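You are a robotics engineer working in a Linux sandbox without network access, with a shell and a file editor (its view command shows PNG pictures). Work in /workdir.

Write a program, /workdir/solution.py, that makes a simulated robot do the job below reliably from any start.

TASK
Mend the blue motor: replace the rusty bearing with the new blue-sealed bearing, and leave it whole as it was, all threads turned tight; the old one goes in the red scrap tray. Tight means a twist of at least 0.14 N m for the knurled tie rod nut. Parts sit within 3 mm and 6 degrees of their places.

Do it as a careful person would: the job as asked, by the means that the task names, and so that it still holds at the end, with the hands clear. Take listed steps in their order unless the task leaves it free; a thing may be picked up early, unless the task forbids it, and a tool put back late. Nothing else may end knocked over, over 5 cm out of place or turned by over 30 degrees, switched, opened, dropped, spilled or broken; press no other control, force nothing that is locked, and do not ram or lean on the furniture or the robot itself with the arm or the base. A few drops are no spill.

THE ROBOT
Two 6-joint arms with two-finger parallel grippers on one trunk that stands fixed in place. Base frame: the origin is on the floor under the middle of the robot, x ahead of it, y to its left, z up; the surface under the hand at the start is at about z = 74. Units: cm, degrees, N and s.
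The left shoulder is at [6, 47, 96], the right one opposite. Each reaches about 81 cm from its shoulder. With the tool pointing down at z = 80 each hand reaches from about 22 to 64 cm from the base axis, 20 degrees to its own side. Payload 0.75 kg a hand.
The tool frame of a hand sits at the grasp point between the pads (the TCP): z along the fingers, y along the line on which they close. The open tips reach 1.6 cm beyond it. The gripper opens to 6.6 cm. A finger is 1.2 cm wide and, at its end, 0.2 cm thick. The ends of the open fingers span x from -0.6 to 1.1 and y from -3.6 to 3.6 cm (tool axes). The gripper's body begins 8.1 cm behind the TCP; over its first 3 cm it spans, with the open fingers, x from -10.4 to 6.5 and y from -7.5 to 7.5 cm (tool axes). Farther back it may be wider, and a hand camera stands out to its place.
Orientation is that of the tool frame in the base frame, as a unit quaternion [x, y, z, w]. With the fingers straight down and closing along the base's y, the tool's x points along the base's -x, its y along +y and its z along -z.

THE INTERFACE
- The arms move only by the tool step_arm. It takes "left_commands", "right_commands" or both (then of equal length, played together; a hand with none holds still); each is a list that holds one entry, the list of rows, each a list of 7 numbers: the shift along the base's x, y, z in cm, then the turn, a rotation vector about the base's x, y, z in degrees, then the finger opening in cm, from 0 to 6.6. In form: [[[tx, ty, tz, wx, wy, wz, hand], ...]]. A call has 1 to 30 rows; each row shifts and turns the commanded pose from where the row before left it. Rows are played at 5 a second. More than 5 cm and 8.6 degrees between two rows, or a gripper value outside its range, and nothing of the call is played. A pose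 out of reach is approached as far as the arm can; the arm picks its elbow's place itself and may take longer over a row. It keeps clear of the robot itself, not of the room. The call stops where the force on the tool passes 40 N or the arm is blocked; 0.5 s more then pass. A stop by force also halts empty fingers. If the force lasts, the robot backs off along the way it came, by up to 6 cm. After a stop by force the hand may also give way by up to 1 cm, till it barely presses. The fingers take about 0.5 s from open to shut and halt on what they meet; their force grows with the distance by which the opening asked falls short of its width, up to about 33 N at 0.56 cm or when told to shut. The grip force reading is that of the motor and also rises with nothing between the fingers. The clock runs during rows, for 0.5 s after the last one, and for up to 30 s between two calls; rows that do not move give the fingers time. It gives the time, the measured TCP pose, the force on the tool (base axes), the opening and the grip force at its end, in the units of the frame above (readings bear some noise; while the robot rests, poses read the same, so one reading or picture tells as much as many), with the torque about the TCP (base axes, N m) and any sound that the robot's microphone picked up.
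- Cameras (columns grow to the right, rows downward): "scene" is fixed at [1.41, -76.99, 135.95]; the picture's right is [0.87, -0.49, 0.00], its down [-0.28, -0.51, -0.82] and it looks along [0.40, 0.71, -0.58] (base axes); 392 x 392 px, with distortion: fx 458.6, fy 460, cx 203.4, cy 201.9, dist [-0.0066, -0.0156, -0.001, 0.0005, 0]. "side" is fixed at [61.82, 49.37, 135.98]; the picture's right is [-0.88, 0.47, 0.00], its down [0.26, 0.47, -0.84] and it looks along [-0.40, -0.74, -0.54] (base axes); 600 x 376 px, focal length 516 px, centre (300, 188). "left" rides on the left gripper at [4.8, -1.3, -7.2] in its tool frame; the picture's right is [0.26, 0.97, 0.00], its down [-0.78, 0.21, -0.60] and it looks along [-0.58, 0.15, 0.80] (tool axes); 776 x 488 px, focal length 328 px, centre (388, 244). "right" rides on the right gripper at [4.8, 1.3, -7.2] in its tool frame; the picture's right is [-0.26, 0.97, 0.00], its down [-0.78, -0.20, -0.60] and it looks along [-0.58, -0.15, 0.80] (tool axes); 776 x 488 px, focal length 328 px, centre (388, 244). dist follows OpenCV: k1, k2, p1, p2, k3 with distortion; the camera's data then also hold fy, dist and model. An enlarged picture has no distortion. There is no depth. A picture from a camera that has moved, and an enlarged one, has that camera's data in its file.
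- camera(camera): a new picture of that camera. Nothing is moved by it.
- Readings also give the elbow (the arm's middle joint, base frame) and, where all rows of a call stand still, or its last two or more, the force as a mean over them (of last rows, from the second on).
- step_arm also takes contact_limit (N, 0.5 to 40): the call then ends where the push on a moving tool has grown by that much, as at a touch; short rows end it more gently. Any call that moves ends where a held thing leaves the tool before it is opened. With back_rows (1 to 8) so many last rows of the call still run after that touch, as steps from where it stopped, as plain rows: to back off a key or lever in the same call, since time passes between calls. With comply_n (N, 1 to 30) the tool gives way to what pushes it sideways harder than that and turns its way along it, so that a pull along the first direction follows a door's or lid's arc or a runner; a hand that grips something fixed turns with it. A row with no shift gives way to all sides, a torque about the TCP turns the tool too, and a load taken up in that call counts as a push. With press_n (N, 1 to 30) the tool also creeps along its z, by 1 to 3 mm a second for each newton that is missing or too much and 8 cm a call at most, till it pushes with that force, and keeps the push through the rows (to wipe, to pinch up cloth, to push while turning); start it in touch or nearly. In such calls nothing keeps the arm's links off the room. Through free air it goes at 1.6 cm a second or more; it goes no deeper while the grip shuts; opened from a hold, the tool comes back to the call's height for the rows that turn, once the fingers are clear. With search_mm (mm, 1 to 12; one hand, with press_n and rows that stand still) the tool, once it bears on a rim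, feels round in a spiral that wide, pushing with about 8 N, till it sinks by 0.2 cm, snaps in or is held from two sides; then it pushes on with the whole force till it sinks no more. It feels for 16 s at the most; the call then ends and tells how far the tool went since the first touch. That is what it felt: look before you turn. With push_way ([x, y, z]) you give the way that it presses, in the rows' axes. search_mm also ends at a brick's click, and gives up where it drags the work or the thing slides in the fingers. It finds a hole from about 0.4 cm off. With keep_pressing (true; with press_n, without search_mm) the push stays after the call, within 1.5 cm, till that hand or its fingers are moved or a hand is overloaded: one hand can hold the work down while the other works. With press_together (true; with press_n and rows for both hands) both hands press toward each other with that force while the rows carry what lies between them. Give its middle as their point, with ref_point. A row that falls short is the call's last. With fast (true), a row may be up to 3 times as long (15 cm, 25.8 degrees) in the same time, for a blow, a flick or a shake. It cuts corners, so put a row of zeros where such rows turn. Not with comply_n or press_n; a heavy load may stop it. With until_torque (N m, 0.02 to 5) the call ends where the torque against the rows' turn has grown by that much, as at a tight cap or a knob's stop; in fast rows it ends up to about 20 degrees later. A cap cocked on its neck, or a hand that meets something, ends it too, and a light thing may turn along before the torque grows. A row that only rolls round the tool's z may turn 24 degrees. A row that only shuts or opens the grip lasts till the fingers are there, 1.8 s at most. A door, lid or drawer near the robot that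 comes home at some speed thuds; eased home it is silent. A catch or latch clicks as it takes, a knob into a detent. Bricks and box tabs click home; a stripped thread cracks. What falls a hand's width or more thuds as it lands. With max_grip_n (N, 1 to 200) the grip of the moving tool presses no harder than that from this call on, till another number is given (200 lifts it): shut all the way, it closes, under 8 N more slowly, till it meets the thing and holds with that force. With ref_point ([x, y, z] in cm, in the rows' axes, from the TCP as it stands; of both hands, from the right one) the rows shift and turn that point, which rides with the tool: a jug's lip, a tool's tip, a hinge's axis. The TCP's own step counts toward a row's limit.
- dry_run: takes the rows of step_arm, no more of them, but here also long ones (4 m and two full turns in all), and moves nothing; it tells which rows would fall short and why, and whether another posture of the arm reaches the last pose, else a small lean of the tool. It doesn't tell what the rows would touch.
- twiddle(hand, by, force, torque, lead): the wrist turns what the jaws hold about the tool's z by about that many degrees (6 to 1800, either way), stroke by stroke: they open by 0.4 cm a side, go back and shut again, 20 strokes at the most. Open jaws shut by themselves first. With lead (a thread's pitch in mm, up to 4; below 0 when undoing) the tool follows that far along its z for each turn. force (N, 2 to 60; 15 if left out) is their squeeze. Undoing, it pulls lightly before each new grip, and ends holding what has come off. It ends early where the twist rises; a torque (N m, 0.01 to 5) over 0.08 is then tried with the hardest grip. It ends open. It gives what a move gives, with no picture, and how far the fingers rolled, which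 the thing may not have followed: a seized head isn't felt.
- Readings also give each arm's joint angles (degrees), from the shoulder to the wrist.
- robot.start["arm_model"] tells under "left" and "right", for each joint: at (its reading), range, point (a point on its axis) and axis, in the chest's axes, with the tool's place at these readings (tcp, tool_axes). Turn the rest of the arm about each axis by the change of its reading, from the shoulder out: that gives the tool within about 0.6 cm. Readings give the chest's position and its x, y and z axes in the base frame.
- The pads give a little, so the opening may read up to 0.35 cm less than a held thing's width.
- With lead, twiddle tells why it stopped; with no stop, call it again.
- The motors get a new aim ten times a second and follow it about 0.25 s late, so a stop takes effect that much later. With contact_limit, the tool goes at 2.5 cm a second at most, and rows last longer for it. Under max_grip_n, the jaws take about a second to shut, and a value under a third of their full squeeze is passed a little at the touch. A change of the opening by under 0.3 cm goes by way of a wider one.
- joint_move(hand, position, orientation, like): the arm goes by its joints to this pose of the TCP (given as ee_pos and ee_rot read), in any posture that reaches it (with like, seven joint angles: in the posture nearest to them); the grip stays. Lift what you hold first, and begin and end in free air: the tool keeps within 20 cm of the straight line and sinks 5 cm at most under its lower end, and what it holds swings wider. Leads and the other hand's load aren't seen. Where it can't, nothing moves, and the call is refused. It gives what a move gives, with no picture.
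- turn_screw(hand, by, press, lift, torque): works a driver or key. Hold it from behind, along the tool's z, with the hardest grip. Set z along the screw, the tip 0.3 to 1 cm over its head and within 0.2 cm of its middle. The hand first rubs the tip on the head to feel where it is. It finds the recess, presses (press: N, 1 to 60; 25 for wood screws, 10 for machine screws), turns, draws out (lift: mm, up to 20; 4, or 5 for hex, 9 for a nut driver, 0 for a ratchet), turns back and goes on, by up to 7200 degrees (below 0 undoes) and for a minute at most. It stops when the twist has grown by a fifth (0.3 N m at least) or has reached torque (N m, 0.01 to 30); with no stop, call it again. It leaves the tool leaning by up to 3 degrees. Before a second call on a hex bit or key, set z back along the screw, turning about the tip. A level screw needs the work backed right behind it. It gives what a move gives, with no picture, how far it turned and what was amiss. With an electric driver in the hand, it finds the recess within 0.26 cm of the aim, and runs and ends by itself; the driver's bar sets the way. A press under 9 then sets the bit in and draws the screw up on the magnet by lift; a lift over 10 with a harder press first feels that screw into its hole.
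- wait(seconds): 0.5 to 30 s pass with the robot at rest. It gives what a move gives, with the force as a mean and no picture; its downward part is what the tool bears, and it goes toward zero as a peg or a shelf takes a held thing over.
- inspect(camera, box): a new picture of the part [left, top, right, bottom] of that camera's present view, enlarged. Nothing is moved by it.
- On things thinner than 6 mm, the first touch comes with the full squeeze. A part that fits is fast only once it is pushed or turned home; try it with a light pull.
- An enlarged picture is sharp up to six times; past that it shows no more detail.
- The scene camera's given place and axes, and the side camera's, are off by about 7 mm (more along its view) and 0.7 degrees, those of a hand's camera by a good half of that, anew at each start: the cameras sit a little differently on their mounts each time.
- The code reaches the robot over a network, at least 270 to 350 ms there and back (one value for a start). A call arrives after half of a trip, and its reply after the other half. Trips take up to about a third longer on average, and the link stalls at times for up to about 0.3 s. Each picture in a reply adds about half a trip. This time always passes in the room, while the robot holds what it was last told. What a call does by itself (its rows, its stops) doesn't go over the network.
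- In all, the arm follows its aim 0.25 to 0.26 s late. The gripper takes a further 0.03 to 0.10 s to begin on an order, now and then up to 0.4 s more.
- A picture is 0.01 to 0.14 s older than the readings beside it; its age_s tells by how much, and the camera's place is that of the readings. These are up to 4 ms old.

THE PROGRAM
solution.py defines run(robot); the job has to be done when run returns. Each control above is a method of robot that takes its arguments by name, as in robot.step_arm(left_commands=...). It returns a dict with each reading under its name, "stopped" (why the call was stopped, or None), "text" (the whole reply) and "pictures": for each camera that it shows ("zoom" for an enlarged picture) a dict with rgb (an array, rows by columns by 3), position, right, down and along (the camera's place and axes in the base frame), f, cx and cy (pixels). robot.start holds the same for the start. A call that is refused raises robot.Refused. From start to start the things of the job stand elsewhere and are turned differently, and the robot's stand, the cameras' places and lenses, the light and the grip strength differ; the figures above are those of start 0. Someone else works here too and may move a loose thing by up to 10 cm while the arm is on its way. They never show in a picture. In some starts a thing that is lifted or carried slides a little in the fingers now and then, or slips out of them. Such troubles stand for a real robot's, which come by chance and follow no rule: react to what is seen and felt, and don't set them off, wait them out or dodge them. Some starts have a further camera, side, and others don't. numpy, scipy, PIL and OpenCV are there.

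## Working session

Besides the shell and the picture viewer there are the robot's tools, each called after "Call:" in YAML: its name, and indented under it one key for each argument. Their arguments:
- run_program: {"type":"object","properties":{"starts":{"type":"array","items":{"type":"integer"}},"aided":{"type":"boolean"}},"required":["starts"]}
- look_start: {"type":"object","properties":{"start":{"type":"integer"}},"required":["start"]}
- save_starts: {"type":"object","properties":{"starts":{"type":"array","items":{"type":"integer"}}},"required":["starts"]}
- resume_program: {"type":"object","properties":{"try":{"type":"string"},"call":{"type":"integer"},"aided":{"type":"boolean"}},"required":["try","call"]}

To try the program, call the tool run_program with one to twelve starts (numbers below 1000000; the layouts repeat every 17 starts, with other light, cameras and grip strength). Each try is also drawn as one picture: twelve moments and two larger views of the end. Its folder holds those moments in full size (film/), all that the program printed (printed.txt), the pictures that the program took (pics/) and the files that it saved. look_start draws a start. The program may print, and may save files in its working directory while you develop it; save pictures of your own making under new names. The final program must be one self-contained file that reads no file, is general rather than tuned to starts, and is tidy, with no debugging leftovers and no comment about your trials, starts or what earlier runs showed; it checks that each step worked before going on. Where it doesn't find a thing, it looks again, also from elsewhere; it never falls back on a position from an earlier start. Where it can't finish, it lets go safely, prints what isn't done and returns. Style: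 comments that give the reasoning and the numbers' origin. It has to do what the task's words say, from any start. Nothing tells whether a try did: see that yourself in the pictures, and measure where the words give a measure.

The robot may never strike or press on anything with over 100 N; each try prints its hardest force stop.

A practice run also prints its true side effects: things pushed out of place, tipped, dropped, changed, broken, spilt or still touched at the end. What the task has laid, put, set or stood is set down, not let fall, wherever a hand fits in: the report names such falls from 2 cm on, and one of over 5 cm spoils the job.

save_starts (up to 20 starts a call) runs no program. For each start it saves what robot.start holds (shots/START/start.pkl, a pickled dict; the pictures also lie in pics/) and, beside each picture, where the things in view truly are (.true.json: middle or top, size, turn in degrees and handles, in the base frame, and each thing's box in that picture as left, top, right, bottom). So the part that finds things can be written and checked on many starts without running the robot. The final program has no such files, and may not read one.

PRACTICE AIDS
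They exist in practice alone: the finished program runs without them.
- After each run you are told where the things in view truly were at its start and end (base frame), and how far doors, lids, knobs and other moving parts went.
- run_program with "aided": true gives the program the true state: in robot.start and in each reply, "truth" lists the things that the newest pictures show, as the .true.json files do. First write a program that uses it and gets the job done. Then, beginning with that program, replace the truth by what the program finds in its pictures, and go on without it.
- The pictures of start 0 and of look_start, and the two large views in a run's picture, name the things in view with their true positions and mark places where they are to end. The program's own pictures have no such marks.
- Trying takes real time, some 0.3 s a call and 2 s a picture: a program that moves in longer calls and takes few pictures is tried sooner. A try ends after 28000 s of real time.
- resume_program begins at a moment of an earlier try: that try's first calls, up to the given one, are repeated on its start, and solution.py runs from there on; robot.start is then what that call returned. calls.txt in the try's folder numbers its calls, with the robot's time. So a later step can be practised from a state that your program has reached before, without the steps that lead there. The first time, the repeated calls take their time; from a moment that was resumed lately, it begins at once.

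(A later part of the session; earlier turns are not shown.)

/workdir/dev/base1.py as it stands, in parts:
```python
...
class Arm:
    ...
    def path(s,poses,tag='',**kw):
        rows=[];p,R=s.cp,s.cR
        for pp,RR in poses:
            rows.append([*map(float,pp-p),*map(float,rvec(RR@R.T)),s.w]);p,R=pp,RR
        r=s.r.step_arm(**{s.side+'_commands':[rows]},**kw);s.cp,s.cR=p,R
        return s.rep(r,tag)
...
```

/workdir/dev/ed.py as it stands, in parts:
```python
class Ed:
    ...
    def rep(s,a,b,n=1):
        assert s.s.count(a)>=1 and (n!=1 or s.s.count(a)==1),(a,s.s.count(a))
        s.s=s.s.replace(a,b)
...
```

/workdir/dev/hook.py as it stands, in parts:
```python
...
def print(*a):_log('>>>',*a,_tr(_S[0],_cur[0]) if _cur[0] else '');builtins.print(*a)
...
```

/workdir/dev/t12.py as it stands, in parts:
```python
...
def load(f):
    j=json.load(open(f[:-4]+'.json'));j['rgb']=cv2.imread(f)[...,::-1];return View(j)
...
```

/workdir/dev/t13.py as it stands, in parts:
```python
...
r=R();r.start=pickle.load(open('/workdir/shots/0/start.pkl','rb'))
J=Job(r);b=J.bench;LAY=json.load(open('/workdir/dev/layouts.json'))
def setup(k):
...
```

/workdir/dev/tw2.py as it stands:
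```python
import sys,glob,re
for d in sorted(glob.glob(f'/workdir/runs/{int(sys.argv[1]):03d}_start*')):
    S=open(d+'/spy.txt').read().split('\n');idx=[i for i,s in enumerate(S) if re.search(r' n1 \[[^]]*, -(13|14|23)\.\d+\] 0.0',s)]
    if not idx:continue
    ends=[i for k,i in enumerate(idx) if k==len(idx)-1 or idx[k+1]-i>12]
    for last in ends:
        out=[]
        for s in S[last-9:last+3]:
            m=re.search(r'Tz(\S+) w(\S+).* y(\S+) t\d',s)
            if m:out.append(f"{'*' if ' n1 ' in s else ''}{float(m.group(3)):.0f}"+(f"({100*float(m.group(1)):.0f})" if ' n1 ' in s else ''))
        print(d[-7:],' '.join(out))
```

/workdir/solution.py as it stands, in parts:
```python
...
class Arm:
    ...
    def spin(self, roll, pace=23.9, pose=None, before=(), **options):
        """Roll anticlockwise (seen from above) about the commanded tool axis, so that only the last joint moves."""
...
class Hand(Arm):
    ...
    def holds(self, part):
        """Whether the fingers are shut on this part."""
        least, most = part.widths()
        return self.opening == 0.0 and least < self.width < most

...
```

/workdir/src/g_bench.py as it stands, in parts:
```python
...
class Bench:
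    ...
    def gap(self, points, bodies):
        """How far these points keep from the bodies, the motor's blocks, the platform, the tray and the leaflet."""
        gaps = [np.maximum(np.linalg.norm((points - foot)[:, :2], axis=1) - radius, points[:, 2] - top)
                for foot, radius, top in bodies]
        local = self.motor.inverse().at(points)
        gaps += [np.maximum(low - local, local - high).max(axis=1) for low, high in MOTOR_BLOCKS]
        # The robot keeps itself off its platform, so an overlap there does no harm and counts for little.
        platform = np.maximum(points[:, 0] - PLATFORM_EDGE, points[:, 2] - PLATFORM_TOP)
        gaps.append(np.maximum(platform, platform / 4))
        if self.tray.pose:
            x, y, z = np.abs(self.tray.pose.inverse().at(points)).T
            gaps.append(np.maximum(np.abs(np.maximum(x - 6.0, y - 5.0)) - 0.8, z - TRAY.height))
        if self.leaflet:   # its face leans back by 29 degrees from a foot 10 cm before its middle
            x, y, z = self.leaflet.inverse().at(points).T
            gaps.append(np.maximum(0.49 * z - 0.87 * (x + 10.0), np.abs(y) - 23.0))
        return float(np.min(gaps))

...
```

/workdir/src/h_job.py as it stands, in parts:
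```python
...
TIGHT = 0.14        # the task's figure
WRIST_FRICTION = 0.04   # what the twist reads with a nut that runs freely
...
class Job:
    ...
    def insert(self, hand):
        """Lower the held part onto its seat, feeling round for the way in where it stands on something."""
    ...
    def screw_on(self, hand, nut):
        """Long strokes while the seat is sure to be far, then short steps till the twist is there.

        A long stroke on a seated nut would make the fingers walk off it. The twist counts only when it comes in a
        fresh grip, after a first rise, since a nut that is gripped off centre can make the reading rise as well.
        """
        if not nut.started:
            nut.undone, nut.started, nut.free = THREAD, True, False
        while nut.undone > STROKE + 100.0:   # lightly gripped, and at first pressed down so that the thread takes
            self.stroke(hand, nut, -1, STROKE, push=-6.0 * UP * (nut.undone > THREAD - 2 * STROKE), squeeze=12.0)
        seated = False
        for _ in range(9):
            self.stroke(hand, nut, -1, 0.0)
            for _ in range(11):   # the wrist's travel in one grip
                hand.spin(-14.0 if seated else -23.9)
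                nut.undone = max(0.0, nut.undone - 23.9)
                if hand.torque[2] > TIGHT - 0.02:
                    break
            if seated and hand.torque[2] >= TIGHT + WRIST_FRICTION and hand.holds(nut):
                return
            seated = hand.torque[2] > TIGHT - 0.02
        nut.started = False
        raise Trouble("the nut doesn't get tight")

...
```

```bash
cd /workdir && cat > /tmp/plat2.py <<'E'
import pickle,numpy as np,re
rows=pickle.load(open('/tmp/platrows.pkl','rb'))
ok=np.array(['every row' in r[2] for r in rows]);body=np.array(["robot's body" in r[2] for r in rows])
print(ok.sum(),body.sum(),len(rows))
keep=ok|body
for E in (17,18,19,19.5,20,20.5,21,22):
    out=[]
    for T in (80,82,83,84,85,86,88):
        g=np.array([np.maximum(r[1][:,0]-E,r[1][:,2]-T).min() for r in rows])
        out.append(f"{T}: {int(((g>=0)&body).sum()):3d}/{int(((g<0)&ok).sum()):3d}")
    print(E,' | '.join(out))
g=np.array([np.maximum(r[1][:,0]-19,r[1][:,2]-83).min() for r in rows])
for lo,hi in [(-9,-3),(-3,-2),(-2,-1.2),(-1.2,-.8),(-.8,-.4),(-.4,0),(0,.4),(.4,.8),(.8,1.2),(1.2,2),(2,3),(3,20)]:
    m=(g>=lo)&(g<hi);print(lo,hi,'ok',(m&ok).sum(),'blocked',(m&body).sum())
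E
python3 /tmp/plat2.py
```

```text
223 476 705
17 80: 196/  0 | 82: 141/  0 | 83:  59/  6 | 84:  42/ 11 | 85:  28/ 21 | 86:  19/ 30 | 88:  12/ 57
18 80: 151/  0 | 82: 101/  1 | 83:  16/ 13 | 84:   8/ 29 | 85:   6/ 52 | 86:   4/ 69 | 88:   1/ 98
19 80: 108/  1 | 82:  75/ 15 | 83:   1/ 38 | 84:   0/ 67 | 85:   0/ 90 | 86:   0/100 | 88:   0/135
19.5 80:  93/  7 | 82:  71/ 29 | 83:   0/ 63 | 84:   0/ 92 | 85:   0/119 | 86:   0/128 | 88:   0/164
20 80:  82/ 25 | 82:  70/ 45 | 83:   0/ 88 | 84:   0/112 | 85:   0/142 | 86:   0/148 | 88:   0/181
20.5 80:  75/ 34 | 82:  69/ 67 | 83:   0/113 | 84:   0/139 | 85:   0/158 | 86:   0/168 | 88:   0/190
21 80:  72/ 55 | 82:  69/ 84 | 83:   0/141 | 84:   0/157 | 85:   0/173 | 86:   0/178 | 88:   0/192
22 80:  69/ 92 | 82:  69/125 | 83:   0/176 | 84:   0/185 | 85:   0/192 | 86:   0/195 | 88:   0/209
-9 -3 ok 0 blocked 242
-3 -2 ok 0 blocked 61
-2 -1.2 ok 1 blocked 55
-1.2 -0.8 ok 2 blocked 32
-0.8 -0.4 ok 21 blocked 80
-0.4 0 ok 14 blocked 5
0 0.4 ok 35 blocked 1
0.4 0.8 ok 28 blocked 0
0.8 1.2 ok 28 blocked 0
1.2 2 ok 44 blocked 0
2 3 ok 22 blocked 0
3 20 ok 28 blocked 0
```

```bash
cd /workdir && cat /tmp/tw2.py; python3 /tmp/tw2.py 2>&1 | tail -50
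```

```text
import re,sys,glob,numpy as np
rows=[];free=[]
for d in sorted(glob.glob('runs/0[23]*_start*/spy.txt')):
    out=[]
    for l in open(d):
        m=re.search(r'^(\d+) (\w) t\S+ n(\d+) \[(.*?)\] (\S+) .*Tz(\S+) w(\S+) g(\S+)(?:.* T\[(.*?)\] y(\S+))?',l)
        if not m:continue
        dz=float(m[4].split(',')[-1]);w=float(m[7])
        if m[3]=='1' and 1.7<w<2.4 and dz<-10: out.append((int(m[1]),dz,float(m[6]),float(m[8]),float(m[10]) if m[10] else np.nan))
    G=[];prev=-99
    for o in out:
        if o[0]-prev>12:G.append([])
        G[-1].append(o);prev=o[0]
    for g in G:
        k=next((i for i,o in enumerate(g) if o[1]>-16),None)
        if k is None or k<1:continue
        free+=[o[2] for o in g[:max(0,k-3)]]
        rows.append((g[-1][3],d.split('/')[1],[(o[2],o[4]) for o in g[k-1:]]))
free=np.array(free);print(len(rows),'free mean %.3f sd %.3f'%(free.mean(),free.std()))
fin=np.array([r[2][-1][0] for r in rows]);print('final',np.percentile(fin,[0,10,25,50,75,90,100]),'n<.22',(fin<.22).mean())
g=np.array([r[0] for r in rows]);print('grip',np.percentile(g,[0,10,50,90,100]))
for lo,hi in((0,27),(27,30),(30,33),(33,36),(36,60)):
    s=(g>=lo)&(g<hi)
    if s.any():print(lo,hi,s.sum(),'final %.3f'%fin[s].mean(),'steps %.1f'%np.mean([len(r[2]) for r,k in zip(rows,s) if k]))
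for r in sorted(rows):
    if len(r[2])>=4:print(r[0],r[1],' '.join('%.2f@%.0f'%x for x in r[2][-8:]))
90 free mean 0.027 sd 0.027
final [0.19 0.2  0.22 0.26 0.28 0.31 0.39] n<.22 0.2111111111111111
grip [19.7  22.46 32.25 33.2  33.6 ]
0 27 25 final 0.242 steps 3.1
27 30 11 final 0.245 steps 2.2
30 33 31 final 0.258 steps 2.9
33 36 23 final 0.277 steps 2.7
19.7 024_start32 0.20@-101 0.16@-101 0.16@-101 0.11@-101 0.16@-106 0.09@-106 0.25@-107
20.3 025_start34 0.14@-45 0.14@-47 0.14@-48 0.14@-48 0.15@-48 0.11@-48 0.24@-57
24.6 023_start8 0.25@-84 0.17@-84 0.11@-85 0.26@-85
26.0 035_start152 0.15@-85 0.15@-91 0.17@-92 0.14@-92 0.15@-93 0.20@-93
30.8 025_start44 0.14@-70 0.18@-72 0.15@-72 0.14@-74 0.08@-74 0.28@-82
32.8 025_start36 0.04@51 0.05@37 0.03@23 0.11@2 0.12@-22 0.08@-37 0.29@-45 0.26@-48
33.0 025_start36 0.26@-38 0.14@-39 0.15@-39 0.14@-39 0.13@-39 0.18@-40 0.20@-40
33.0 025_start46 0.28@-76 0.16@-76 0.11@-76 0.30@-80
33.4 038_start155 0.19@-30 0.14@-32 0.13@-35 0.15@-40 0.24@-44
```

```bash
cd /workdir && python3 - <<'E'
import sys;sys.path.insert(0,'/workdir/dev')
from ed import Ed
with Ed('src/h_job.py') as e:
    e.rep("""            if seated and hand.torque[2] >= TIGHT + WRIST_FRICTION and hand.holds(nut):
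                return
""","""            if seated and hand.torque[2] >= TIGHT + WRIST_FRICTION and hand.holds(nut):
                if hand.torque[2] < TIGHT + 2 * WRIST_FRICTION:   # that friction may be twice as high: one step more
                    hand.spin(-14.0)
                return
""")
with Ed('src/g_bench.py') as e:
    e.rep("""        # The robot keeps itself off its platform, so an overlap there does no harm and counts for little.
""","""        # The robot keeps itself off its platform, so an overlap there does no harm and counts half.
""")
    e.rep("platform / 4","platform / 2")
E
python3 dev/build.py clean && cp solution.py /tmp/clean.py && (python3 dev/t13.py /tmp/clean.py 34 nut | tail -12) ; python3 dev/build.py; sed -n 1,80p dev/t10.py
```

```text
1860 lines
2 [8.6 3.1] 0.0 l lean21 {'box': -1.1}
5 [ 9.1 -4.7] 1.0 r lean36 {'housing': -0.8}
8 [-8.7  5.8] 0.0 l lean20 {'plat': -0.7}
15 [5.9 5.1] 1.0 l lean42 {'box': -0.5}
3 [9.2 0.7] none
6 [ 7.8 -1.9] none
11 [10.8 -1.7] 1.0 l lean28 {'box': -0.3, 'housing': -0.7}
[('c0.0', 26), ('c0.5', 3), ('c1.0', 3), ('hit', 5), ('none', 2), ('ok', 27)] 0.3 s each
1863 lines
import pickle,sys,time,collections,json
src=open('/workdir/solution.py').read().split("exec(compile")[0];exec(src)
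np.set_printoptions(suppress=True,precision=1,linewidth=200)
class R:
    Refused=Exception
r=R();r.start=pickle.load(open('/workdir/shots/0/start.pkl','rb'))
J=Job(r);b=J.bench;LAY=json.load(open('/workdir/dev/layouts.json'))
rng=np.random.default_rng(1)
def setup(k):
    v=LAY[str(k)];b.motor=Pose([*v[:2],74]);b.leaflet=Pose([*v[2:4],74],turn(UP*v[4]));b.tray.pose=Pose([*v[5:7],74],turn(UP*v[7]));b.new.pose=Pose([*v[8:],74]);b.new.seat=Pose([*v[:2],84.4])
def boxgap(P,lo,hi):return np.maximum(np.array(lo)-P,P-np.array(hi)).max(1).min()
def real(P):
    Q=P-b.motor.place;r=np.linalg.norm(Q[:,:2],axis=1);g={}
    g['plate']=boxgap(Q,[-7,-7,-9],[7,7,.6]);g['box']=boxgap(Q,[5,-3.5,3],[8.7,3,8.3])
    g['housing']=min(np.maximum(r-6.5,Q[:,2]-10).min(),np.maximum(r-1.5,Q[:,2]-15).min())
    x,y,z=b.leaflet.inverse().at(P).T;g['leaf']=np.maximum(.49*z-.87*(x+9.4),np.abs(y)-21).min()
    x,y,z=np.abs(b.tray.pose.inverse().at(P)).T;g['tray']=np.maximum(np.abs(np.maximum(x-6,y-5))-.4,z-3).min()
    g['plat']=np.maximum(P[:,0]-19,P[:,2]-83).min();return g
if __name__=='__main__':
  C=collections.Counter()
  for k in range(17):
    n=0
    while n<12:
        setup(k);a=rng.uniform(0,6.283);p=b.new.pose.place+rng.uniform(4,10)*np.array([np.cos(a),np.sin(a),0])
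        ringp=p+circle(1.6,.3,12);g=real(ringp)
        if min(g['plate'],g['leaf'],g['tray'])<.25 or np.all(np.abs(b.tray.pose.inverse().at(p)[:2])<[6,5]) or norm(p-b.motor.place)<8.8 or p[0]<19:continue
        n+=1;b.new.pose=Pose(p)
        for gz in(0,.5,1,1.5):
            b.new.concession=gz;e,h,gr=min((J.plan(h,b.new) for h in J.hands),key=lambda x:x[0])
            if e<np.inf:break
        else:gz='none'
        C[gz]+=1
        if gz!=0:
            t=b.new.pose@gr;g=real(np.vstack([t.at(BODY),t.at(finger_points(4.2))]))
            print(k,p[:2],(p-b.motor.place)[:2],gz,h.side[0],'lean%.0f'%(180-gr.tilt()),{a:round(float(v),1) for a,v in g.items() if v<.3} if gz!='none' else '')
  print(C)
```

```bash
cd /workdir && timeout 280 python3 dev/t10.py | tail -25; cat dev/t11.py | head -40
```

```text
12 [61.1  2.8] [19.5 -2.3] 0.5 l lean42 {'box': -0.2}
12 [66.5  8.7] [24.9  3.6] 0.5 l lean42 {}
12 [53.9  7.4] [12.3  2.3] 0.5 l lean42 {}
13 [51.8  2.3] [  9.9 -13. ] 1 l lean20 {'box': 0.3, 'leaf': 0.1}
13 [51.2  6. ] [ 9.3 -9.3] 0.5 r lean36 {'housing': -0.3, 'leaf': 0.0}
13 [55.1  2.7] [ 13.2 -12.6] 0.5 l lean42 {'box': 0.2}
13 [51.8  7. ] [ 9.9 -8.3] 1 l lean16 {'box': -0.4, 'housing': -0.9}
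13 [51.6  8.7] [ 9.7 -6.6] 1 l lean8 {'plate': 0.3, 'box': -0.8, 'housing': -1.1, 'leaf': 0.0}
13 [51.6 11.3] [ 9.7 -4. ] none l lean0 
14 [25.8 16.6] [-11.    0.6] 0.5 l lean8 {'housing': -0.1, 'plat': -0.5}
14 [19.1 26.6] [-17.7  10.6] 0.5 l lean16 {'plat': -0.6}
Counter({0: 193, 0.5: 7, 1: 3, 'none': 1})
exec(open('/workdir/dev/t10.py').read().split("if __name__")[0])
C=collections.Counter()
for k in range(17):
    n=0
    while n<14:
        setup(k);a=rng.uniform(0,6.283);t=b.tray.pose;t=t.shifted(rng.uniform(4,10)*np.array([np.cos(a),np.sin(a),0])).spun(rng.uniform(-25,25))
        P=t.at(grid(np.array([0,0,.3]),[6,5,0],1.));g=real(P)
        if min(g['plate'],g['leaf'])<.25 or np.linalg.norm(P-b.new.pose.place,axis=1).min()<2 or t.place[0]<19:continue
        n+=1;b.tray.pose=t;old=Part(OLD_BEARING);goal=t.shifted(UP*.4)
        for gz in(0,.5,1,1.5):
            old.concession=gz;e,h,gr=min((J.plan(h,old,pose=goal) for h in J.hands),key=lambda x:x[0])
            if e<np.inf:break
        else:gz='none'
        C[gz]+=1
        if gz!=0:print(k,t.place[:2],(t.place-b.motor.place)[:2],gz,h.side[0],'lean%.0f'%(180-gr.tilt()))
print(C)
```

```bash
cd /workdir && timeout 500 python3 dev/t11.py | tail -25
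```

```text
Counter({0: 238})
```

Call:
run_program:
  starts: [191,192,193,194,195,196,197,198,199,200,201,202]
  aided: true

```text
start 191: the program ran to its end; ended at 1034 s after 514 calls; force stops 0; side effects: none; picture: runs/041_start191/film.png
truly, at the start (base frame, cm): blue-sealed bearing middle [36.7, -2.2, 74.5], turned -157.0 degrees; cream fan middle [47.0, 10.0, 88.3], turned -90.0 degrees; blue fan cowl middle [47.0, 10.0, 87.5], turned -90.0 degrees; scrap top [50.3, -20.9, 74.4], turned -116.0 degrees; red bus ring middle [35.0, 96.0, 76.8], turned -90.0 degrees; red scrap tray middle [50.3, -20.9, 75.5], turned -116.0 degrees; blue bus ring middle [51.0, 96.0, 76.8], turned -90.0 degrees
truly, at the end (base frame, cm): blue-sealed bearing middle [47.0, 10.0, 84.9], turned -146.0 degrees; end shield middle [47.1, 10.0, 85.0], turned -90.0 degrees; knurled tie rod nut middle [47.0, 14.5, 85.6], turned -31.0 degrees; knurled tie rod nut middle [47.0, 5.5, 85.6], turned -99.0 degrees; cream fan middle [47.0, 10.0, 88.3], turned -90.0 degrees; blue fan cowl middle [47.0, 10.0, 87.5], turned -90.0 degrees; rusty bearing middle [50.6, -20.6, 74.9], turned 174.0 degrees; scrap top [50.3, -20.9, 74.4], turned -116.0 degrees; red scrap tray middle [50.3, -20.9, 75.5], turned -116.0 degrees
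The motor is mended.

start 192: the program ran to its end; ended at 1009 s after 493 calls; force stops 0; side effects: none; picture: runs/041_start192/film.png
truly, at the start (base frame, cm): blue-sealed bearing middle [30.8, -3.1, 74.5], turned 103.0 degrees; knurled tie rod nut middle [37.0, 14.5, 85.6], turned -90.0 degrees; cream fan middle [37.0, 10.0, 88.3], turned -90.0 degrees; blue fan cowl middle [37.0, 10.0, 87.5], turned -90.0 degrees; scrap top [33.7, -24.9, 74.4], turned -69.0 degrees; red scrap tray middle [33.7, -24.9, 75.5], turned -69.0 degrees; leaflet middle [65.5, -3.4, 87.3], turned -80.0 degrees
truly, at the end (base frame, cm): blue-sealed bearing middle [37.0, 10.0, 84.9], turned 133.0 degrees; end shield middle [36.9, 10.0, 85.0], turned -90.0 degrees; knurled tie rod nut middle [37.0, 14.5, 85.6], turned -50.0 degrees; knurled tie rod nut middle [37.0, 5.5, 85.6], turned -21.0 degrees; cream fan middle [37.0, 10.0, 88.3], turned -90.0 degrees; blue fan cowl middle [37.0, 10.0, 87.5], turned -90.0 degrees; rusty bearing middle [34.3, -25.0, 74.9], turned 77.0 degrees; scrap top [33.7, -24.8, 74.4], turned -69.0 degrees; red scrap tray middle [33.7, -24.8, 75.5], turned -69.0 degrees
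The motor is mended.

start 193: the program ran to its end; ended at 1058 s after 500 calls; force stops 0; side effects: none; picture: runs/041_start193/film.png
truly, at the start (base frame, cm): blue-sealed bearing middle [34.1, -11.3, 74.5], turned 104.0 degrees; end shield middle [42.0, 10.0, 85.0], turned -90.0 degrees; knurled tie rod nut middle [42.0, 14.5, 85.6], turned -90.0 degrees; cream fan middle [42.0, 10.0, 88.3], turned -90.0 degrees; blue fan cowl middle [42.0, 10.0, 87.5], turned -90.0 degrees; scrap top [40.6, -24.7, 74.4], turned -94.0 degrees; red scrap tray middle [40.6, -24.7, 75.5], turned -94.0 degrees; leaflet middle [63.4, -10.4, 87.3], turned -87.0 degrees
truly, at the end (base frame, cm): blue-sealed bearing middle [42.0, 10.0, 84.9], turned 120.0 degrees; end shield middle [42.0, 10.0, 85.0], turned -90.0 degrees; knurled tie rod nut middle [42.0, 14.5, 85.6], turned -62.0 degrees; knurled tie rod nut middle [42.0, 5.5, 85.6], turned -39.0 degrees; cream fan middle [42.0, 10.0, 88.3], turned -90.0 degrees; blue fan cowl middle [42.0, 10.0, 87.5], turned -90.0 degrees; rusty bearing middle [41.7, -24.7, 74.9], turned -127.0 degrees; scrap top [40.7, -24.6, 74.4], turned -94.0 degrees; red scrap tray middle [40.7, -24.6, 75.5], turned -94.0 degrees
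The motor is mended.

start 194: the program ran to its end; ended at 1521 s after 753 calls; force stops 0; side effects: none; picture: runs/041_start194/film.png
truly, at the start (base frame, cm): blue-sealed bearing middle [44.3, -5.1, 74.5], turned 143.0 degrees; end shield middle [37.0, 10.0, 85.0], turned -90.0 degrees; knurled tie rod nut middle [37.0, 14.5, 85.6], turned -90.0 degrees; knurled tie rod nut middle [37.0, 5.5, 85.6], turned -90.0 degrees; cream fan middle [37.0, 10.0, 88.3], turned -90.0 degrees; blue fan cowl middle [37.0, 10.0, 87.5], turned -90.0 degrees; scrap top [39.4, -21.9, 74.4], turned -124.0 degrees; red scrap tray middle [39.4, -21.9, 75.5], turned -124.0 degrees; leaflet middle [62.5, -17.4, 87.3], turned -98.0 degrees
truly, at the end (base frame, cm): end shield middle [37.0, 10.0, 85.0], turned -90.0 degrees; knurled tie rod nut middle [37.0, 14.5, 85.6], turned -54.0 degrees; cream fan middle [37.0, 10.0, 88.3], turned -90.0 degrees; blue fan cowl middle [37.0, 10.0, 87.5], turned -90.0 degrees; rusty bearing middle [38.5, -21.9, 74.9], turned 175.0 degrees; scrap top [39.4, -21.9, 74.4], turned -124.0 degrees; red scrap tray middle [39.4, -21.9, 75.5], turned -124.0 degrees; leaflet middle [62.5, -17.4, 87.3], turned -98.0 degrees
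Trying to remove the nut: the left arm was stopped: stopped in row 13 (left hand): the held thing left the tool; the commanded pose is now the measured one
Trying to remove the nut: the nut can't be stood up
Trying to remove the nut: the left arm was stopped: stopped in row 2 (left hand): the held thing left the tool; the commanded pose is now the measured one
Trying to fit the nut: the nut doesn't get tight
The motor is mended.

start 195: the program ran to its end; ended at 983 s after 476 calls; force stops 0; side effects: none; picture: runs/041_start195/film.png
truly, at the start (base frame, cm): blue-sealed bearing middle [24.7, 2.3, 74.5], turned 5.0 degrees; end shield middle [37.0, 10.0, 85.0], turned -90.0 degrees; knurled tie rod nut middle [37.0, 5.5, 85.6], turned -90.0 degrees; cream fan middle [37.0, 10.0, 88.3], turned -90.0 degrees; blue fan cowl middle [37.0, 10.0, 87.5], turned -90.0 degrees; scrap top [33.6, -11.6, 74.4], turned 55.0 degrees; red scrap tray middle [33.6, -11.6, 75.5], turned 55.0 degrees; leaflet middle [62.5, -22.9, 87.3], turned -101.0 degrees
truly, at the end (base frame, cm): blue-sealed bearing middle [37.0, 10.0, 84.9], turned 142.0 degrees; end shield middle [37.0, 10.0, 85.0], turned -90.0 degrees; knurled tie rod nut middle [37.0, 14.5, 85.6], turned -53.0 degrees; cream fan middle [37.0, 10.0, 88.3], turned -90.0 degrees; blue fan cowl middle [37.0, 10.0, 87.5], turned -90.0 degrees; rusty bearing middle [33.7, -11.6, 74.9], turned -91.0 degrees; scrap top [33.6, -11.7, 74.4], turned 55.0 degrees; red scrap tray middle [33.6, -11.7, 75.5], turned 55.0 degrees; leaflet middle [62.5, -22.9, 87.3], turned -101.0 degrees
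The motor is mended.

start 196: the program ran to its end; ended at 1140 s after 556 calls; force stops 0; side effects: none; picture: runs/041_start196/film.png
truly, at the start (base frame, cm): blue-sealed bearing middle [43.5, -6.8, 74.5], turned 105.0 degrees; cream fan middle [47.0, 10.0, 88.3], turned -90.0 degrees; blue fan cowl middle [47.0, 10.0, 87.5], turned -90.0 degrees; scrap top [31.6, -17.0, 74.4], turned -102.0 degrees; red scrap tray middle [31.6, -17.0, 75.5], turned -102.0 degrees; red bus ring middle [35.0, 96.0, 76.8], turned -90.0 degrees; blue bus ring middle [51.0, 96.0, 76.8], turned -90.0 degrees
truly, at the end (base frame, cm): blue-sealed bearing middle [47.0, 10.0, 84.9], turned 116.0 degrees; end shield middle [47.0, 10.1, 85.0], turned -91.0 degrees; knurled tie rod nut middle [47.0, 14.5, 85.6], turned -12.0 degrees; knurled tie rod nut middle [47.0, 5.5, 85.6], turned -44.0 degrees; cream fan middle [47.0, 10.0, 88.3], turned -90.0 degrees; blue fan cowl middle [47.0, 10.0, 87.5], turned -90.0 degrees; rusty bearing middle [31.4, -16.8, 74.9], turned 137.0 degrees; scrap top [31.6, -17.0, 74.4], turned -102.0 degrees; red scrap tray middle [31.6, -17.0, 75.5], turned -102.0 degrees
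Trying to fit the nut: the left arm was stopped: stopped in row 8 (left hand): the held thing left the tool; the commanded pose is now the measured one
The motor is mended.

start 197: the program ran to its end; ended at 1043 s after 511 calls; force stops 0; side effects: none; picture: runs/041_start197/film.png
truly, at the start (base frame, cm): blue-sealed bearing middle [29.2, 12.2, 74.5], turned -115.0 degrees; cream fan middle [42.0, 5.0, 88.3], turned -90.0 degrees; blue fan cowl middle [42.0, 5.0, 87.5], turned -90.0 degrees; scrap top [36.8, -26.5, 74.4], turned -123.0 degrees; red scrap tray middle [36.8, -26.5, 75.5], turned -123.0 degrees; leaflet middle [66.9, -23.0, 87.3], turned -102.0 degrees
truly, at the end (base frame, cm): blue-sealed bearing middle [42.0, 5.0, 84.9], turned -85.0 degrees; end shield middle [42.0, 5.0, 85.0], turned -90.0 degrees; knurled tie rod nut middle [42.0, 9.5, 85.6], turned -63.0 degrees; cream fan middle [42.0, 5.0, 88.3], turned -90.0 degrees; blue fan cowl middle [42.0, 5.0, 87.5], turned -90.0 degrees; rusty bearing middle [36.5, -25.9, 74.9], turned -177.0 degrees; scrap top [36.9, -26.3, 74.4], turned -123.0 degrees; red scrap tray middle [36.9, -26.3, 75.5], turned -123.0 degrees
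Trying to fit the end shield: the left arm was stopped: stopped in row 10 (left hand): the held thing left the tool; the commanded pose is now the measured one
The motor is mended.

start 198: the program ran to its end; ended at 976 s after 472 calls; force stops 0; side effects: none; picture: runs/041_start198/film.png
truly, at the start (base frame, cm): blue-sealed bearing middle [25.2, 0.1, 74.5], turned -40.0 degrees; cream fan middle [42.0, 10.0, 88.3], turned -90.0 degrees; blue fan cowl middle [42.0, 10.0, 87.5], turned -90.0 degrees; scrap top [34.5, -13.2, 74.4], turned 58.0 degrees; red scrap tray middle [34.5, -13.2, 75.5], turned 58.0 degrees
truly, at the end (base frame, cm): blue-sealed bearing middle [42.0, 10.0, 84.9], turned 81.0 degrees; end shield middle [42.0, 10.0, 85.0], turned -90.0 degrees; knurled tie rod nut middle [42.0, 14.5, 85.6], turned -58.0 degrees; knurled tie rod nut middle [42.0, 5.5, 85.6], turned -57.0 degrees; cream fan middle [42.0, 10.0, 88.3], turned -90.0 degrees; blue fan cowl middle [42.0, 10.0, 87.5], turned -90.0 degrees; rusty bearing middle [33.7, -13.1, 74.9], turned -119.0 degrees; scrap top [34.5, -13.2, 74.4], turned 58.0 degrees; red scrap tray middle [34.5, -13.2, 75.5], turned 58.0 degrees; leaflet middle [64.2, -24.6, 87.3], turned -108.0 degrees
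The motor is mended.

start 199: the program ran to its end; ended at 1017 s after 487 calls; force stops 0; side effects: none; picture: runs/041_start199/film.png
truly, at the start (base frame, cm): blue-sealed bearing middle [57.5, 11.8, 74.5], turned 58.0 degrees; cream fan middle [42.0, 5.0, 88.3], turned -90.0 degrees; blue fan cowl middle [42.0, 5.0, 87.5], turned -90.0 degrees; scrap top [32.0, -25.2, 74.4], turned -99.0 degrees; red scrap tray middle [32.0, -25.2, 75.5], turned -99.0 degrees
truly, at the end (base frame, cm): end shield middle [42.0, 5.0, 85.0], turned -90.0 degrees; knurled tie rod nut middle [42.0, 9.5, 85.6], turned -35.0 degrees; knurled tie rod nut middle [42.0, 0.5, 85.6], turned -52.0 degrees; cream fan middle [42.0, 5.0, 88.3], turned -90.0 degrees; blue fan cowl middle [42.0, 5.0, 87.5], turned -90.0 degrees; rusty bearing middle [31.0, -24.6, 74.9], turned -160.0 degrees; scrap top [32.0, -25.2, 74.4], turned -99.0 degrees; red scrap tray middle [32.0, -25.2, 75.5], turned -99.0 degrees
The motor is mended.

start 200: the program ran to its end; ended at 1048 s after 522 calls; force stops 1, the hardest at 47 N; side effects: none; picture: runs/041_start200/film.png
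truly, at the start (base frame, cm): blue-sealed bearing middle [46.0, 2.0, 74.5], turned -57.0 degrees; end shield middle [42.0, 15.0, 85.0], turned -90.0 degrees; knurled tie rod nut middle [42.0, 10.5, 85.6], turned -90.0 degrees; cream fan middle [42.0, 15.0, 88.3], turned -90.0 degrees; blue fan cowl middle [42.0, 15.0, 87.5], turned -90.0 degrees; scrap top [36.8, -9.5, 74.4], turned 22.0 degrees; red scrap tray middle [36.8, -9.5, 75.5], turned 22.0 degrees; leaflet middle [62.1, -20.3, 87.3], turned -83.0 degrees
truly, at the end (base frame, cm): blue-sealed bearing middle [42.0, 15.0, 84.9], turned -11.0 degrees; end shield middle [42.0, 15.0, 85.0], turned -90.0 degrees; knurled tie rod nut middle [42.0, 19.5, 85.6], turned -54.0 degrees; cream fan middle [42.0, 15.0, 88.3], turned -90.0 degrees; blue fan cowl middle [42.0, 15.0, 87.5], turned -90.0 degrees; rusty bearing middle [36.1, -8.9, 74.9], turned -112.0 degrees; scrap top [36.8, -9.5, 74.4], turned 22.0 degrees; red scrap tray middle [36.8, -9.5, 75.5], turned 22.0 degrees; leaflet middle [62.1, -20.3, 87.3], turned -83.0 degrees
Trying to remove the cowl: the left arm was stopped: stopped in row 8 (left hand): the held thing left the tool; the commanded pose is now the measured one
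Trying to scrap the rusty bearing: the left arm was stopped: stopped in row 8 (left hand): the force on the tool passed its limit at 47 N (the readings are from after the stop); the commanded pose is now the measured one
The motor is mended.

start 201: the program ran to its end; ended at 922 s after 457 calls; force stops 0; side effects: none; picture: runs/041_start201/film.png
truly, at the start (base frame, cm): blue-sealed bearing middle [24.0, 21.0, 74.5], turned -1.0 degrees; end shield middle [37.0, 15.0, 85.0], turned -90.0 degrees; cream fan middle [37.0, 15.0, 88.3], turned -90.0 degrees; blue fan cowl middle [37.0, 15.0, 87.5], turned -90.0 degrees; scrap top [33.1, -8.4, 74.4], turned 162.0 degrees
truly, at the end (base frame, cm): blue-sealed bearing middle [37.0, 15.0, 84.9], turned 139.0 degrees; end shield middle [37.0, 15.0, 85.0], turned -91.0 degrees; knurled tie rod nut middle [37.0, 19.5, 85.6], turned -61.0 degrees; cream fan middle [37.0, 15.0, 88.3], turned -90.0 degrees; blue fan cowl middle [37.0, 15.0, 87.5], turned -90.0 degrees; rusty bearing middle [33.3, -8.9, 74.9], turned -133.0 degrees; scrap top [33.1, -8.4, 74.4], turned 162.0 degrees; red scrap tray middle [33.1, -8.4, 75.5], turned 162.0 degrees
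The motor is mended.

start 202: the program ran to its end; ended at 981 s after 486 calls; force stops 0; side effects: none; picture: runs/041_start202/film.png
truly, at the start (base frame, cm): blue-sealed bearing middle [27.5, -11.4, 74.5], turned 151.0 degrees; end shield middle [37.0, 5.0, 85.0], turned -90.0 degrees; knurled tie rod nut middle [37.0, 0.5, 85.6], turned -90.0 degrees; cream fan middle [37.0, 5.0, 88.3], turned -90.0 degrees; blue fan cowl middle [37.0, 5.0, 87.5], turned -90.0 degrees; scrap top [38.7, -13.5, 74.4], turned 82.0 degrees; red scrap tray middle [38.7, -13.5, 75.5], turned 82.0 degrees
truly, at the end (base frame, cm): blue-sealed bearing middle [37.0, 5.0, 84.9], turned 63.0 degrees; end shield middle [37.0, 5.0, 85.0], turned -90.0 degrees; knurled tie rod nut middle [37.0, 9.5, 85.6], turned -39.0 degrees; knurled tie rod nut middle [37.0, 0.5, 85.6], turned -64.0 degrees; cream fan middle [37.0, 5.0, 88.3], turned -90.0 degrees; blue fan cowl middle [37.0, 5.0, 87.5], turned -91.0 degrees; rusty bearing middle [38.3, -12.9, 74.9], turned -154.0 degrees; scrap top [38.7, -13.5, 74.4], turned 82.0 degrees; red scrap tray middle [38.7, -13.5, 75.5], turned 82.0 degrees; leaflet middle [64.4, -27.1, 87.3], turned -73.0 degrees
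The motor is mended.
```

```bash
cd /workdir && for d in runs/041_start*; do echo -n "$d "; grep -o "motor \[[^]]*\] y[-0-9.]* t[0-9.]* q[0-9.]*" $d/log.txt | head -1; done; echo; grep -n -B14 -A10 "47 N" runs/041_start200/log.txt | cut -c1-260 | head -60
```

```text
runs/041_start191 motor [46.78  9.67 74.  ] y-12.0 t0.0 q3.20
runs/041_start192 motor [36.41  9.52 74.03] y24.0 t0.0 q2.09
runs/041_start193 motor [41.83  9.71 73.96] y28.0 t0.0 q2.16
runs/041_start194 motor [37.14 10.42 74.27] y8.0 t0.0 q3.23
runs/041_start195 motor [36.78 10.26 74.25] y12.0 t0.0 q4.20
runs/041_start196 motor [46.78  9.98 74.22] y16.0 t0.0 q2.31
runs/041_start197 motor [41.76  4.94 74.11] y16.0 t0.0 q3.82
runs/041_start198 motor [41.74  9.62 73.89] y12.0 t0.0 q3.45
runs/041_start199 motor [41.6   5.14 74.29] y16.0 t0.0 q2.41
runs/041_start200 motor [41.96 15.27 74.13] y8.0 t0.0 q1.87
runs/041_start201 motor [36.84 16.   74.13] y12.0 t0.0 q3.18
runs/041_start202 motor [36.64  4.97 74.32] y20.0 t0.0 q3.97

49-  [161 t367] examine nut -> True [45.81 43.27 74.07] y-135.0 t0.0 q0.89 slant[ 0.62 -1.48] T[45.8, 43.2, 75.0] y-110.0 t0 pic24 fits[0.89]
50-[161 t367] remove [end shield]
51-    [164 t375] examine end shield -> True [41.99 15.24 83.95] y90.6 t0.0 q0.69 slant[-0.16 -1.34] T[42.0, 15.0, 85.0] y-90.0 t0 pic25 fits[0.69]
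52-    [166 t377] examine end shield -> True [42.01 15.25 84.09] y90.4 t0.0 q0.83 slant[-0.28 -1.52] T[42.0, 15.0, 85.0] y-90.0 t0 pic26 fits[0.83]
53-  [167 t380] approach end shield -> True roll -3 lean 0.1 stretch 49.9 miss [-0.06 -0.03 -0.03]
54-  [169 t385] set_down [left,[55.97 45.28 74.09] y165.0 t0.0 q1.00]
55-    [177 t401] sink end shield -> -0.15 F[-9.  1.  9.] T[56.1, 45.3, 75.0] y-15.0 t0
56-    [179 t405] release end shield -> None F[ 0. -0. -5.] T[56.1, 45.3, 75.0] y-15.0 t0
57-  [180 t405] examine end shield -> True [56.01 45.34 73.9 ] y165.3 t0.0 q0.76 slant[ 0.69 -1.2 ] T[56.1, 45.3, 75.0] y-15.0 t0 pic27 fits[0.76]
58-[180 t405] scrap [rusty bearing]
59-      [184 t414] examine open motor -> True [42.16 15.22 84.28] y90.4 t0.0 q0.76 slant[-0.19 -1.39] T- pic28 fits[0.76]
60-    [185 t414] examine rusty bearing -> True [42.09 15.28 84.39] y90.4 t0.0 q0.77 slant[-0.19 -1.39] T[42.0, 15.0, 84.9] y-91.0 t0 pic29 fits[0.77]
61-    [187 t417] examine rusty bearing -> True [42.05 15.3  84.35] y90.4 t0.0 q0.73 slant[-0.28 -1.53] T[42.0, 15.0, 84.9] y-91.0 t0 pic30 fits[0.73]
62-  [188 t419] approach rusty bearing -> True roll -7 lean 25.5 stretch 40.8 miss [ 0.06 -0.09  0.17]
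63:      ! 190 stopped in row 8 (left hand): the force on the tool passed its limit at 47 N (the readings are from after the  []
64:>>> Trying to scrap the rusty bearing: the left arm was stopped: stopped in row 8 (left hand): the force on the tool passed its limit at 47 N (the readings are from after the stop); the commanded pose is now the measured one T[42.0, 15.0, 84.9] y-91.0 t0
65-[190 t424] let_go [left]
66-[193 t429] scrap [rusty bearing]
67-  [193 t429] search [rusty bearing]
68-      [196 t432] examine open motor -> True [41.98 15.28 84.39] y90.4 t0.0 q0.73 slant[-0.24 -1.52] T- pic32 fits[0.73]
69-    [197 t432] examine rusty bearing -> True [41.97 15.3  84.39] y90.4 t0.0 q0.91 slant[-0.24 -1.52] T[42.0, 15.0, 84.9] y-91.0 t0 pic33 fits[0.91]
70-      [200 t437] examine open motor -> True [42.19 15.21 84.32] y90.4 t0.0 q0.73 slant[-0.2 -1.4] T- pic34 fits[0.73]
71-    [201 t437] examine rusty bearing -> True [42.12 15.26 84.42] y90.4 t0.0 q0.77 slant[-0.2 -1.4] T[42.0, 15.0, 84.9] y-91.0 t0 pic35 fits[0.77]
72-    [203 t440] examine rusty bearing -> True [42.06 15.27 84.34] y90.4 t0.0 q0.69 slant[-0.28 -1.53] T[42.0, 15.0, 84.9] y-91.0 t0 pic36 fits[0.69]
73-  [204 t443] approach rusty bearing -> True roll -7 lean 24.9 stretch 40.8 miss [-0.02  0.07  0.03]
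74-  [210 t454] set_down [left,[36.2  -8.4  74.53] y69.0 t0.0 q0.74]
```

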